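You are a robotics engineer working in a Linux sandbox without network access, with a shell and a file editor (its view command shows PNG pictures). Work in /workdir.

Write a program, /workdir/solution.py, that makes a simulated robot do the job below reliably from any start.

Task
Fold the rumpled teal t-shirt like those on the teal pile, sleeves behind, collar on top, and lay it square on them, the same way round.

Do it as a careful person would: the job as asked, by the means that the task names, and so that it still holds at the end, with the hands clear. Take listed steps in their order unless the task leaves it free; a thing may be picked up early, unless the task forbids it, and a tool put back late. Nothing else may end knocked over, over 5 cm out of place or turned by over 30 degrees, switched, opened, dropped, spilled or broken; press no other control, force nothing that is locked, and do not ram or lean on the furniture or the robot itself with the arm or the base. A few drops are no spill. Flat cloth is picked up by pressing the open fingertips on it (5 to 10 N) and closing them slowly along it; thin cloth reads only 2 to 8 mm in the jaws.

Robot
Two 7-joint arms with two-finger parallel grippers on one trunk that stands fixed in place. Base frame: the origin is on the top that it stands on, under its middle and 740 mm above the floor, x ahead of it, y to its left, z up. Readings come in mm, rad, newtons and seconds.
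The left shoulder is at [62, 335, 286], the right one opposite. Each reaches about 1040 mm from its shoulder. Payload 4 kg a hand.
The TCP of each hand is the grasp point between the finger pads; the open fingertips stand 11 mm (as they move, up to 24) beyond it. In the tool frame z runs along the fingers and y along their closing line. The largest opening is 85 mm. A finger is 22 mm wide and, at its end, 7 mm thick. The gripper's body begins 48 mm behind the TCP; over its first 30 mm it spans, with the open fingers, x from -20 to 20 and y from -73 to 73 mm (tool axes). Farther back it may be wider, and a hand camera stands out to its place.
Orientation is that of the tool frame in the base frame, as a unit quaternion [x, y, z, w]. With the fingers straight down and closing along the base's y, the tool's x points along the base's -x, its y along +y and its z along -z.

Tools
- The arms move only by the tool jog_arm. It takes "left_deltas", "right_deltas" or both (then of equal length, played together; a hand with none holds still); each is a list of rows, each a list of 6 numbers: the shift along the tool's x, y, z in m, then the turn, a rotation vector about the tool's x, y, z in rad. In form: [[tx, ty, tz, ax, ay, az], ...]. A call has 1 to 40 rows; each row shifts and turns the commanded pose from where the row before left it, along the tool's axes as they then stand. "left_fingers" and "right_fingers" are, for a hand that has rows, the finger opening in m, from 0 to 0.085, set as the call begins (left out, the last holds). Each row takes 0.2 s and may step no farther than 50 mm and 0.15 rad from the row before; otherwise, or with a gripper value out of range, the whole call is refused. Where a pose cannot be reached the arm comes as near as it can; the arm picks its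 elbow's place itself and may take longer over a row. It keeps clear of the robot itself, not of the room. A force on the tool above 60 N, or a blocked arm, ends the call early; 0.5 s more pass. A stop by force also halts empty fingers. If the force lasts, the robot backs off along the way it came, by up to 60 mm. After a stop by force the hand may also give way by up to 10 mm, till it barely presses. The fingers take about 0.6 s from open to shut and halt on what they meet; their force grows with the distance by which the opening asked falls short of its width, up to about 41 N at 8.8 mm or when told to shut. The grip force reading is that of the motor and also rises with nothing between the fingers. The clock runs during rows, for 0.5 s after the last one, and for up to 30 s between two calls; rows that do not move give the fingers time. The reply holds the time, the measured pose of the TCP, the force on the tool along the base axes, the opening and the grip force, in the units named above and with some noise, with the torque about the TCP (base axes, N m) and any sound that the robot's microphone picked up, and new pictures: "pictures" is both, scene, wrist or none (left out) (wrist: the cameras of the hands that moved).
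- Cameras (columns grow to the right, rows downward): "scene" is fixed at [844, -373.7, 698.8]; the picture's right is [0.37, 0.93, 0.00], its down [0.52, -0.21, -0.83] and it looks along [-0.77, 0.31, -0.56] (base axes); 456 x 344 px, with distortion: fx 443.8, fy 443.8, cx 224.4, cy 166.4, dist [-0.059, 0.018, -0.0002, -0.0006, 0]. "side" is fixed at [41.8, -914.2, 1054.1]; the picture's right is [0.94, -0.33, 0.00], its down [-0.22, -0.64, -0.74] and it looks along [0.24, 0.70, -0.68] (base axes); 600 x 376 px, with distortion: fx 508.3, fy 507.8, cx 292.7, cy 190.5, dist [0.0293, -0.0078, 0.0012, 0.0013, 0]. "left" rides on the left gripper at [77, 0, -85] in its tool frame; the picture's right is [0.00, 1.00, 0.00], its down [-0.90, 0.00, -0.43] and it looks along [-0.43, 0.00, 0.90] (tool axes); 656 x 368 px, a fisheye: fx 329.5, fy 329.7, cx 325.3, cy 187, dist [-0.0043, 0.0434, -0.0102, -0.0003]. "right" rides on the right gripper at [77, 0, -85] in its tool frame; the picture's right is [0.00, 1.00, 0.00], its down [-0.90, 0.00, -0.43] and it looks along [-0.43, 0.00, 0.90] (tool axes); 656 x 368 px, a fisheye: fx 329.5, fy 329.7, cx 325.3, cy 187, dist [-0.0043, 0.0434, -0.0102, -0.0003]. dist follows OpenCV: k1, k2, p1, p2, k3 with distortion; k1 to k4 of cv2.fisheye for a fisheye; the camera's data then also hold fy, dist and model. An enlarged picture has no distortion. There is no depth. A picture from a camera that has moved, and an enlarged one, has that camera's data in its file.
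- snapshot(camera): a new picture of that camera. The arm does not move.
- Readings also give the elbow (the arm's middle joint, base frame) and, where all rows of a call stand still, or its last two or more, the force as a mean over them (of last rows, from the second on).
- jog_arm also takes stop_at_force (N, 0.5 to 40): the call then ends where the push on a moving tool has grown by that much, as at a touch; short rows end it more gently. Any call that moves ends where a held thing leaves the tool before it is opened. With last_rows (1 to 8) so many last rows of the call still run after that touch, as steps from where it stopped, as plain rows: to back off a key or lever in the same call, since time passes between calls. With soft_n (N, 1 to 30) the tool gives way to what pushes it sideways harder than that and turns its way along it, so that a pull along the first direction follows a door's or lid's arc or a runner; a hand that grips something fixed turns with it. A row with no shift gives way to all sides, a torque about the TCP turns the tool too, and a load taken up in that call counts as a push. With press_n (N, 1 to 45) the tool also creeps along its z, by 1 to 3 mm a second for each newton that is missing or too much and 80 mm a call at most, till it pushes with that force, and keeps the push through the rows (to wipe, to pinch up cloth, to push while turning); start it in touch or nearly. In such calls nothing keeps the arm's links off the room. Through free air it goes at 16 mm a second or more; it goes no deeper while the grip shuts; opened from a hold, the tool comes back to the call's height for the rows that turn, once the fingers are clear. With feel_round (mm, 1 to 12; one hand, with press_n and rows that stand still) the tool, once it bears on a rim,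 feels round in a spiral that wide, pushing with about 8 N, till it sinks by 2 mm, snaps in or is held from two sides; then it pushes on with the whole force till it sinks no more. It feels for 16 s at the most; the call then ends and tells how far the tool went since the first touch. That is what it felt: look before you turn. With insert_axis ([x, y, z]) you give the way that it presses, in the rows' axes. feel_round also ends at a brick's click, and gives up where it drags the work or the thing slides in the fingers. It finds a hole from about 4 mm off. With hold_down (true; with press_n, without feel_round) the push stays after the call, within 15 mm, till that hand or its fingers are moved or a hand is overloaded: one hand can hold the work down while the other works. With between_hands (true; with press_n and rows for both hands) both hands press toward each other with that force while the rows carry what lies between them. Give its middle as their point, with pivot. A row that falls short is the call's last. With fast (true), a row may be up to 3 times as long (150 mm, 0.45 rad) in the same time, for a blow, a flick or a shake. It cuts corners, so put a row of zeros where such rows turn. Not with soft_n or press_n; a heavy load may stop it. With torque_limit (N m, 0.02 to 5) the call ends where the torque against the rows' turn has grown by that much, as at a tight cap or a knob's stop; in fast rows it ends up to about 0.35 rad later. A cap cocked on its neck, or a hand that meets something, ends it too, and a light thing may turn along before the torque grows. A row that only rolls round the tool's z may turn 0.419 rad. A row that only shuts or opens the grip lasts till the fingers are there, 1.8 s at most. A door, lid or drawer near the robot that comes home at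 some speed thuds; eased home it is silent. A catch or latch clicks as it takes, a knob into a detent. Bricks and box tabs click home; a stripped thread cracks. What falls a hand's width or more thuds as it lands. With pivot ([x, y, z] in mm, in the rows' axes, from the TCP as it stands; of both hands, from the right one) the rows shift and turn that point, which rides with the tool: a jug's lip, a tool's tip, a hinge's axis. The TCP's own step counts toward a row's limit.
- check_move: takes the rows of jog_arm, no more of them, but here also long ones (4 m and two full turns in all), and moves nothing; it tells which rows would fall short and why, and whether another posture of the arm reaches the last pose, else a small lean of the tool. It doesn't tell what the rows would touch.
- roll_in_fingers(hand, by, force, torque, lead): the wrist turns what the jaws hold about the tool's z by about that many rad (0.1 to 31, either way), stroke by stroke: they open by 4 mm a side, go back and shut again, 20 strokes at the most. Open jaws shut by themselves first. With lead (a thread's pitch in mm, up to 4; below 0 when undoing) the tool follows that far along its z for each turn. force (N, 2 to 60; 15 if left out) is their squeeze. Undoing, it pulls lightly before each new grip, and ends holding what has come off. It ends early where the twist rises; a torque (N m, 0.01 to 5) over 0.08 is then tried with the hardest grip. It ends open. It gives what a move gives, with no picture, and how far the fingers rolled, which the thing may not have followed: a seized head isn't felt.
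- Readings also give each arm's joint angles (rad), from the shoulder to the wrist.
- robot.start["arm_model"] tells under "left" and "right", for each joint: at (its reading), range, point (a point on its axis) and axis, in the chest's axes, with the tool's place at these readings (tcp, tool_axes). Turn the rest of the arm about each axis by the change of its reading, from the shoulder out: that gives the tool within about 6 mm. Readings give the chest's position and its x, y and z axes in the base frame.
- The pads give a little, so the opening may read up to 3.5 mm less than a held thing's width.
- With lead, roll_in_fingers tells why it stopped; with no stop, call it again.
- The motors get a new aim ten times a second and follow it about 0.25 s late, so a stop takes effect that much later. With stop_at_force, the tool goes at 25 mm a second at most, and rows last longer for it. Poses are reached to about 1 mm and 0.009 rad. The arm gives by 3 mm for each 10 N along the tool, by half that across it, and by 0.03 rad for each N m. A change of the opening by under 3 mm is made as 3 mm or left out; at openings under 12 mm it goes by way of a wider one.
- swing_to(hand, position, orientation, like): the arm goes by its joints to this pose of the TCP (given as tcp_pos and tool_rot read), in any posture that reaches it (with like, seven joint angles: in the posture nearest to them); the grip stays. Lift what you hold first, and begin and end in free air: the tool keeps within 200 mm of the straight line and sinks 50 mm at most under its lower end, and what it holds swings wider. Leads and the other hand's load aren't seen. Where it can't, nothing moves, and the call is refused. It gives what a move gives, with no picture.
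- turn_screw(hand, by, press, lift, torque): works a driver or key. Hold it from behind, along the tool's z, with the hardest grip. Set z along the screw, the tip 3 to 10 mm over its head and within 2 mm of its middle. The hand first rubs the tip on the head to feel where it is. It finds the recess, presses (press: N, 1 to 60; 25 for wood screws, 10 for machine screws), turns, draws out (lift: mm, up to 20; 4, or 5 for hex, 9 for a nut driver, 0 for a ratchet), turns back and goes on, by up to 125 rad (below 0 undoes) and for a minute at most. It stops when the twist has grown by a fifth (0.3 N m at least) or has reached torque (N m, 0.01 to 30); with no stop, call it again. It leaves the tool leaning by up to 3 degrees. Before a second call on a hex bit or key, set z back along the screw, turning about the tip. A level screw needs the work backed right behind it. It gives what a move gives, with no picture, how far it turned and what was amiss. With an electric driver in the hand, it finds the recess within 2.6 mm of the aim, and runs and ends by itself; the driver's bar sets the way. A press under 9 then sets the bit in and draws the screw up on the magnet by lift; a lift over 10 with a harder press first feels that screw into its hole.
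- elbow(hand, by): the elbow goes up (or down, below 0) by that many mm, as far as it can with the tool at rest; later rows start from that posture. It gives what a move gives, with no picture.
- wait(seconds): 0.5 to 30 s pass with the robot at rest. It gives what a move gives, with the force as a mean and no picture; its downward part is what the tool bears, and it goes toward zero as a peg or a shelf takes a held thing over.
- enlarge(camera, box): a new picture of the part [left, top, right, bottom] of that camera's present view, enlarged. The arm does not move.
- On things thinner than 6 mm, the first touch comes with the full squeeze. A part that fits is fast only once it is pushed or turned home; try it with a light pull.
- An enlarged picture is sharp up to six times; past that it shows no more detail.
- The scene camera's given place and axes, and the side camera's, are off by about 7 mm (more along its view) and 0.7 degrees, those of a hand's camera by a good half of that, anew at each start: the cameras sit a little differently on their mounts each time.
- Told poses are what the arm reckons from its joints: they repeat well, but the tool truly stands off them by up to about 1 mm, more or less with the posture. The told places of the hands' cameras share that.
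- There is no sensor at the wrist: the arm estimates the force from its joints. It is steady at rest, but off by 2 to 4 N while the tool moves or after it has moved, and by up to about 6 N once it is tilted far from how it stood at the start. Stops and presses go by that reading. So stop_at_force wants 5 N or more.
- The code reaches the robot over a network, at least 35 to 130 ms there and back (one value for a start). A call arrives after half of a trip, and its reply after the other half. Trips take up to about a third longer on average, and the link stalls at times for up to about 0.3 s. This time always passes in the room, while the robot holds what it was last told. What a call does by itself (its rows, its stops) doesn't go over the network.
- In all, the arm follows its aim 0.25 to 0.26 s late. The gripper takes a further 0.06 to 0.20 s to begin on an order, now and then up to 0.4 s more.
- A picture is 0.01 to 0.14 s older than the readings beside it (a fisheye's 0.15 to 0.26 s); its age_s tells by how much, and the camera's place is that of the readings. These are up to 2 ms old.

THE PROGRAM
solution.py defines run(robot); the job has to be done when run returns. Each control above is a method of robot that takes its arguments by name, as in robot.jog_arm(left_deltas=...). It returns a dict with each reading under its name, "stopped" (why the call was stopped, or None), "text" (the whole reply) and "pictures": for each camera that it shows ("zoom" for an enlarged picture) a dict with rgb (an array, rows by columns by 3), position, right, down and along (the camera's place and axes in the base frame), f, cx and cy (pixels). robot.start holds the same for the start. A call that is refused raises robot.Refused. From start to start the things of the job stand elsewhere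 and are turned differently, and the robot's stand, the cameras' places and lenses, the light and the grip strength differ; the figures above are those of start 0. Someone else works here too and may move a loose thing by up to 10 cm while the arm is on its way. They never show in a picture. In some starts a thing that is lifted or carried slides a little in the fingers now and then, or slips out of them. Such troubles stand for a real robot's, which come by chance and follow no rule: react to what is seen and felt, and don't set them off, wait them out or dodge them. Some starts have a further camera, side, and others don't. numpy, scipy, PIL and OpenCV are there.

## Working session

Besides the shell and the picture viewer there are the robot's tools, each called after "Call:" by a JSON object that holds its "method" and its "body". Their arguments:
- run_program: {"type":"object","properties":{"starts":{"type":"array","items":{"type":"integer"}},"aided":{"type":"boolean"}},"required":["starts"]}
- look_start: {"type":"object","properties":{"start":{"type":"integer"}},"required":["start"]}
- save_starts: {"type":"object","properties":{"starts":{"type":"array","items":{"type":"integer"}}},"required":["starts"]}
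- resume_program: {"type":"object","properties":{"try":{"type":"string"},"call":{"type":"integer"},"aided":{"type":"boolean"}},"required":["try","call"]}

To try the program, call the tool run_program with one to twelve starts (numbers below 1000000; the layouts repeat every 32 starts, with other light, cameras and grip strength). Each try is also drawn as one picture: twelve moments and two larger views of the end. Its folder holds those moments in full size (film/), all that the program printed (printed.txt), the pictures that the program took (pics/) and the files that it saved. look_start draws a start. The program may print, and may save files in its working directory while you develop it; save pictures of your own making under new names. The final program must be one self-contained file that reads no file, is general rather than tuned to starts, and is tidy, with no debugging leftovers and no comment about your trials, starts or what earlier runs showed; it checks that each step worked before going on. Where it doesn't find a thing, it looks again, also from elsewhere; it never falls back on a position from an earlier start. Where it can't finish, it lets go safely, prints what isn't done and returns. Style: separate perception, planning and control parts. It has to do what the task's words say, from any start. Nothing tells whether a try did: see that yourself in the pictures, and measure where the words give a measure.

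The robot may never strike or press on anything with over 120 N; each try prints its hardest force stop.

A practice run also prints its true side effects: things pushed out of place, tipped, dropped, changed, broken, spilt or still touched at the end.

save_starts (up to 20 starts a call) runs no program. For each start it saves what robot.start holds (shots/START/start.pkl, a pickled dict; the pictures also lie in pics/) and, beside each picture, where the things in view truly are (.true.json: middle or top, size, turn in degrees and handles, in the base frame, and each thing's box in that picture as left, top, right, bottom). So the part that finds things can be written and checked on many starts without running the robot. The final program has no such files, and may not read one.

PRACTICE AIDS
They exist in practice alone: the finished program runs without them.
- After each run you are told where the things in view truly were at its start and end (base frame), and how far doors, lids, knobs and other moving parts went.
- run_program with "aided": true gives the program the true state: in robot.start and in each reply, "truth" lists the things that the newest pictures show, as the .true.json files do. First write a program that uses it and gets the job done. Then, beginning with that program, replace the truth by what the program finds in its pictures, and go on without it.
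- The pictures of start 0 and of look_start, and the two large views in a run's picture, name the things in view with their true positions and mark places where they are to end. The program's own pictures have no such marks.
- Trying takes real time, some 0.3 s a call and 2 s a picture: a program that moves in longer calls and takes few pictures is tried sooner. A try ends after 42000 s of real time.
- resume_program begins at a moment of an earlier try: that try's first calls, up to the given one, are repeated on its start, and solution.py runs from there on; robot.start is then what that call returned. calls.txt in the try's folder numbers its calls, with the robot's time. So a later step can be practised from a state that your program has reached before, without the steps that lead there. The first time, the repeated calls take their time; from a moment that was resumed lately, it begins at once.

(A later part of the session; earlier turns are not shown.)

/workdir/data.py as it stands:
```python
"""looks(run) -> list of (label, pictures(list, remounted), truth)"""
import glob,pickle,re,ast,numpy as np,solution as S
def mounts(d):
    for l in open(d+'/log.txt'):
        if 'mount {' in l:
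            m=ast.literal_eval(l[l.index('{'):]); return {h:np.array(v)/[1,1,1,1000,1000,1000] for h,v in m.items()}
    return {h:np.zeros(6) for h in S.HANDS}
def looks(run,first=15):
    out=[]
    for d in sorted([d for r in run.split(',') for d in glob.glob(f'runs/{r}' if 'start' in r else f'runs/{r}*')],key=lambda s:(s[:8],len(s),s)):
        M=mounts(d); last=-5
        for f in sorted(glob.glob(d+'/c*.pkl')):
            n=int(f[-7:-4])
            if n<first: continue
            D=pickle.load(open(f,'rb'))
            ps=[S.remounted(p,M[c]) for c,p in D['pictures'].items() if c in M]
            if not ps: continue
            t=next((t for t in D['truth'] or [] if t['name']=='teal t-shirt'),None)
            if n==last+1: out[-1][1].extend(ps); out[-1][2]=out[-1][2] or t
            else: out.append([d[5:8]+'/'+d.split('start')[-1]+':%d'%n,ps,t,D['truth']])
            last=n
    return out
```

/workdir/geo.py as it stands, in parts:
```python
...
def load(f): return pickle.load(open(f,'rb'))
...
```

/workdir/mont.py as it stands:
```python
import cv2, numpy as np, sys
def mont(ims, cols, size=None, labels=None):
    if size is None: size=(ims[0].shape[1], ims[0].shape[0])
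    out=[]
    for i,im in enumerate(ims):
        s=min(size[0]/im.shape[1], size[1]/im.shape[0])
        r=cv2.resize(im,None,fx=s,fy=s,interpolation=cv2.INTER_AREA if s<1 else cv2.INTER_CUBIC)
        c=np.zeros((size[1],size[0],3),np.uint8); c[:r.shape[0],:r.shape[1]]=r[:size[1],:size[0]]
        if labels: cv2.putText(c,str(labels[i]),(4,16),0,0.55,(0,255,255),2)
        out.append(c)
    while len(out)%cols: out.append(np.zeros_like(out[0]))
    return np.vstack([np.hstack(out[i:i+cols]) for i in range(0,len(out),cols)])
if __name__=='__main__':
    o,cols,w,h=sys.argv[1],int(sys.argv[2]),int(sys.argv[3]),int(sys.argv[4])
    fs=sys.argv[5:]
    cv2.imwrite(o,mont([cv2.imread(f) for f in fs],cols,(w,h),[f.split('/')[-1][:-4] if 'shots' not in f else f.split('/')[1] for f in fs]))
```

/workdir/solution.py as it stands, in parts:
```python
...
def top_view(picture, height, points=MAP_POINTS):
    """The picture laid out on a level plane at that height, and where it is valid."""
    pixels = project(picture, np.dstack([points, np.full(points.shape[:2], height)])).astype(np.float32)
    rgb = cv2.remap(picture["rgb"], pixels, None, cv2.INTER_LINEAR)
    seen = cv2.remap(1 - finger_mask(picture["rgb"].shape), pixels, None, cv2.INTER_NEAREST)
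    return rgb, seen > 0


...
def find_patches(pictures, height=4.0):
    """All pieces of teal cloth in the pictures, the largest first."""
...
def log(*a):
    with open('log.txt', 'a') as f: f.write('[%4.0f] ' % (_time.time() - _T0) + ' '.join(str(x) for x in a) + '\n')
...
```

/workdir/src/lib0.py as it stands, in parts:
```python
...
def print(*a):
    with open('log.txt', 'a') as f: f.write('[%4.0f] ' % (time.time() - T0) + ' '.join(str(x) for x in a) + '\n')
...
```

View /workdir/v/a.jpg

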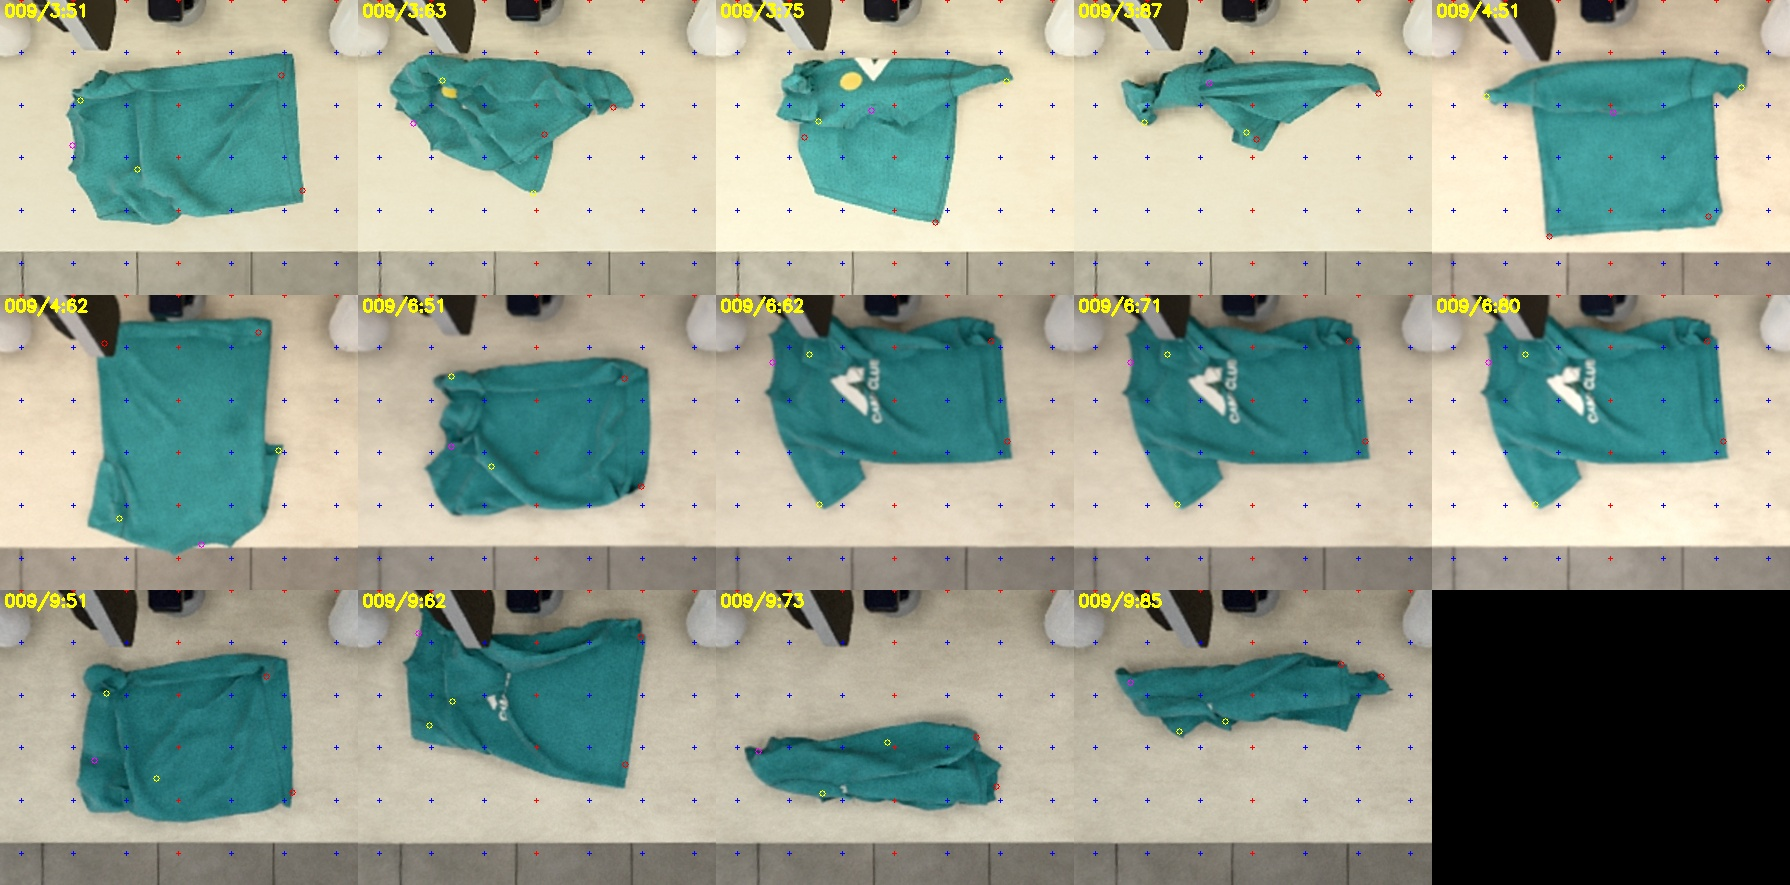

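```bash
cd /workdir && cat > /tmp/t2.py <<'EOF'
import sys; sys.path.insert(0,'/workdir')
from data import *
from solution import *
from mont import mont
ims=[];lab=[]
for name,ps,t,_ in looks('009',36):
    if name.split('/')[1] not in('0:39','2:39','11:39','7:39','3:51','6:51','9:51','6:39','4:51'): continue
    P=[p for p in find_patches(ps) if p.centre[1]<400][0]
    line=ndimage.gaussian_filter1d(P.outline,4,axis=0,mode='wrap')
    tan=np.roll(line,-8,0)-np.roll(line,8,0); tan/=np.linalg.norm(tan,axis=1)[:,None]; inw=np.c_[-tan[:,1],tan[:,0]]
    pts=line[None]+np.arange(-6,44,1.0)[:,None,None]*inw[None]
    rows=[]
    for p in ps:
        rgb,seen=top_view(p,4.0,pts); g=np.log(rgb[...,1:].astype(float).sum(-1)+1)
        g=ndimage.gaussian_filter(g,(0,5)); g=g-np.median(g[12:],axis=0)
        rows.append(np.clip(128+g*900,0,255).astype(np.uint8))
    im=np.zeros((104,900,3),np.uint8); r=np.vstack(rows)[:,:900]; im[:100,:r.shape[1]]=r[...,None]
    for c in t['own_corners'][:2]:
        i=np.linalg.norm(line-c[:2],axis=1).argmin(); im[:,i:i+1]=(0,0,255)
    ims.append(im);lab.append(name)
cv2.imwrite('v/a.jpg',mont(ims,2,None,lab))
EOF
python3 /tmp/t2.py; python3 - <<'EOF'
import glob,pickle
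for f in glob.glob('/workdir/runs/00[1-8]*/c*.pkl'):
    D=pickle.load(open(f,'rb'))
    if 'zoom' in D['pictures']:
        p=D['pictures']['zoom']; print(f,{k:(v.shape if k=='rgb' else v) for k,v in p.items()}); break
EOF
```

```text
/workdir/runs/007_start0/c019.pkl {'position': array([270.9, -10.5, 665.9]), 'right': array([ 0.0206, -0.9958, -0.0895]), 'down': array([-0.9998, -0.0212,  0.0058]), 'along': array([-0.0077,  0.0893, -0.996 ]), 'f': 502.5, 'cx': 328.5, 'cy': 332.4, 'age_s': 0.19, 'rgb': (656, 656, 3)}
```

View /workdir/v/a.jpg

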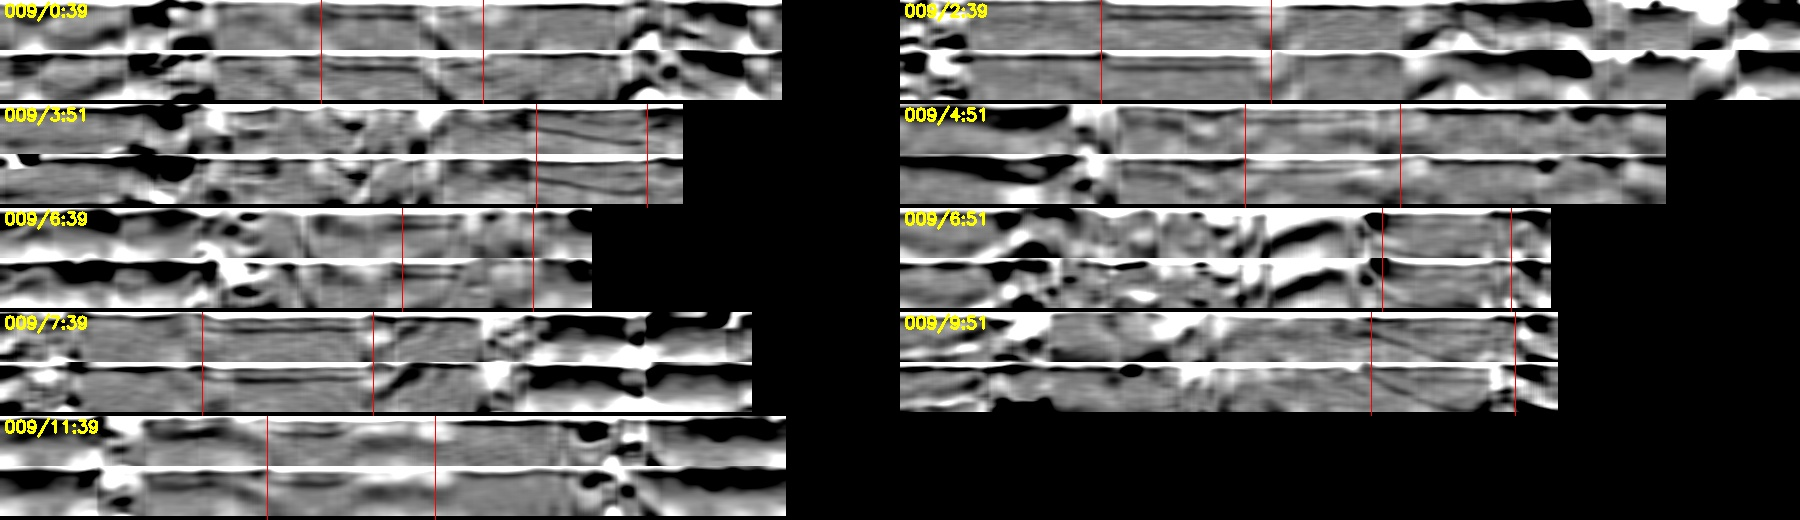

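```bash
cd /workdir && cat kin.py; python3 - <<'EOF'
import pickle,numpy as np
s=pickle.load(open('/workdir/shots/0/start.pkl','rb'))
m=s['arm_model']['left']; print(np.degrees(m['range']).round())
import json,glob
for k in range(12):
    f=glob.glob(f'/workdir/shots/{k}/**/*scene*.true.json',recursive=True)[0]
    T=json.load(open(f)); T=T if isinstance(T,list) else T.get('things',T)
    if k==0: print(T)
EOF
```

```text
import numpy as np, pickle
from scipy.spatial.transform import Rotation as Rot
from scipy.optimize import least_squares
import sys; sys.path.insert(0,'/workdir/src')
from lib0 import ori
d=pickle.load(open('/workdir/shots/0/start.pkl','rb'))
class Kin:
    def __init__(s,h):
        m=d['arm_model'][h]; c=np.array(d['chest position'])
        s.at=np.array(m['at']); s.rng=np.array(m['range']); s.pt=np.array(m['point'])+c; s.ax=np.array(m['axis']); s.ax/=np.linalg.norm(s.ax,axis=1)[:,None]
        s.tcp=np.array(m['tcp'])+c; s.R=np.array(m['tool_axes']).T
    def fk(s,q,full=False):
        R=np.eye(3); t=np.zeros(3); P=[];Ax=[]
        Rs=Rot.from_rotvec(s.ax*(np.array(q)-s.at)[:,None]).as_matrix()
        for i in range(7):
            P.append(R@s.pt[i]+t); Ax.append(R@s.ax[i])
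            t=t+R@(s.pt[i]-Rs[i]@s.pt[i]); R=R@Rs[i]
        if full: return R@s.tcp+t,R@s.R,np.array(P),np.array(Ax)
        return R@s.tcp+t,R@s.R
    def ik(s,p,Rm,q0,it=60):
        q=np.array(q0,float)
        for _ in range(it):
            a,B,P,Ax=s.fk(q,True)
            e=np.r_[(p-a)/300,Rot.from_matrix(Rm@B.T).as_rotvec()]
            if np.linalg.norm(e)<1e-3: break
            J=np.vstack([np.cross(Ax,a-P).T/300,Ax.T])
            for k in range(3):
                dq=J.T@np.linalg.solve(J@J.T+1e-3*np.eye(6),e)
                bad=((q+1e-6>=s.rng[:,1])&(dq>0))|((q-1e-6<=s.rng[:,0])&(dq<0))
                if not bad.any(): break
                J[:,bad]=0
            q=np.clip(q+dq*min(1,0.4/np.abs(dq).max()),s.rng[:,0],s.rng[:,1])
        return q,np.linalg.norm(e)
if __name__=='__main__':
    np.set_printoptions(precision=2,suppress=True)
    for h in('left','right'):
        K=Kin(h)
        p,R,P,Ax=K.fk(np.zeros(7),True); print(p,R,P,Ax,sep='\n')
        print(K.fk([0,0.5,0,1.3,0,1.34,0]))
[[-175.  175.]
 [-126.  126.]
 [-175.  175.]
 [   2.  145.]
 [-175.  175.]
 [-117.  117.]
 [-175.  175.]]
[{'name': 'teal t-shirt', 'centre': [222.0, -108.0, 33.0], 'corners': [[280.0, -24.0, 37.0], [139.0, -6.0, 12.0], [128.0, -189.0, 2.0], [314.0, -178.0, 9.0]], 'top_z': 92.0, 'own_corners': [[233.0, -58.0, 35.0], [249.0, -77.0, 1.0], [227.0, -148.0, 1.0], [163.0, -3.0, 11.0]], 'lies_open': 0.17, 'neck': [160.0, -121.0, 2.0], 'box': [180, 214, 280, 298]}]
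```

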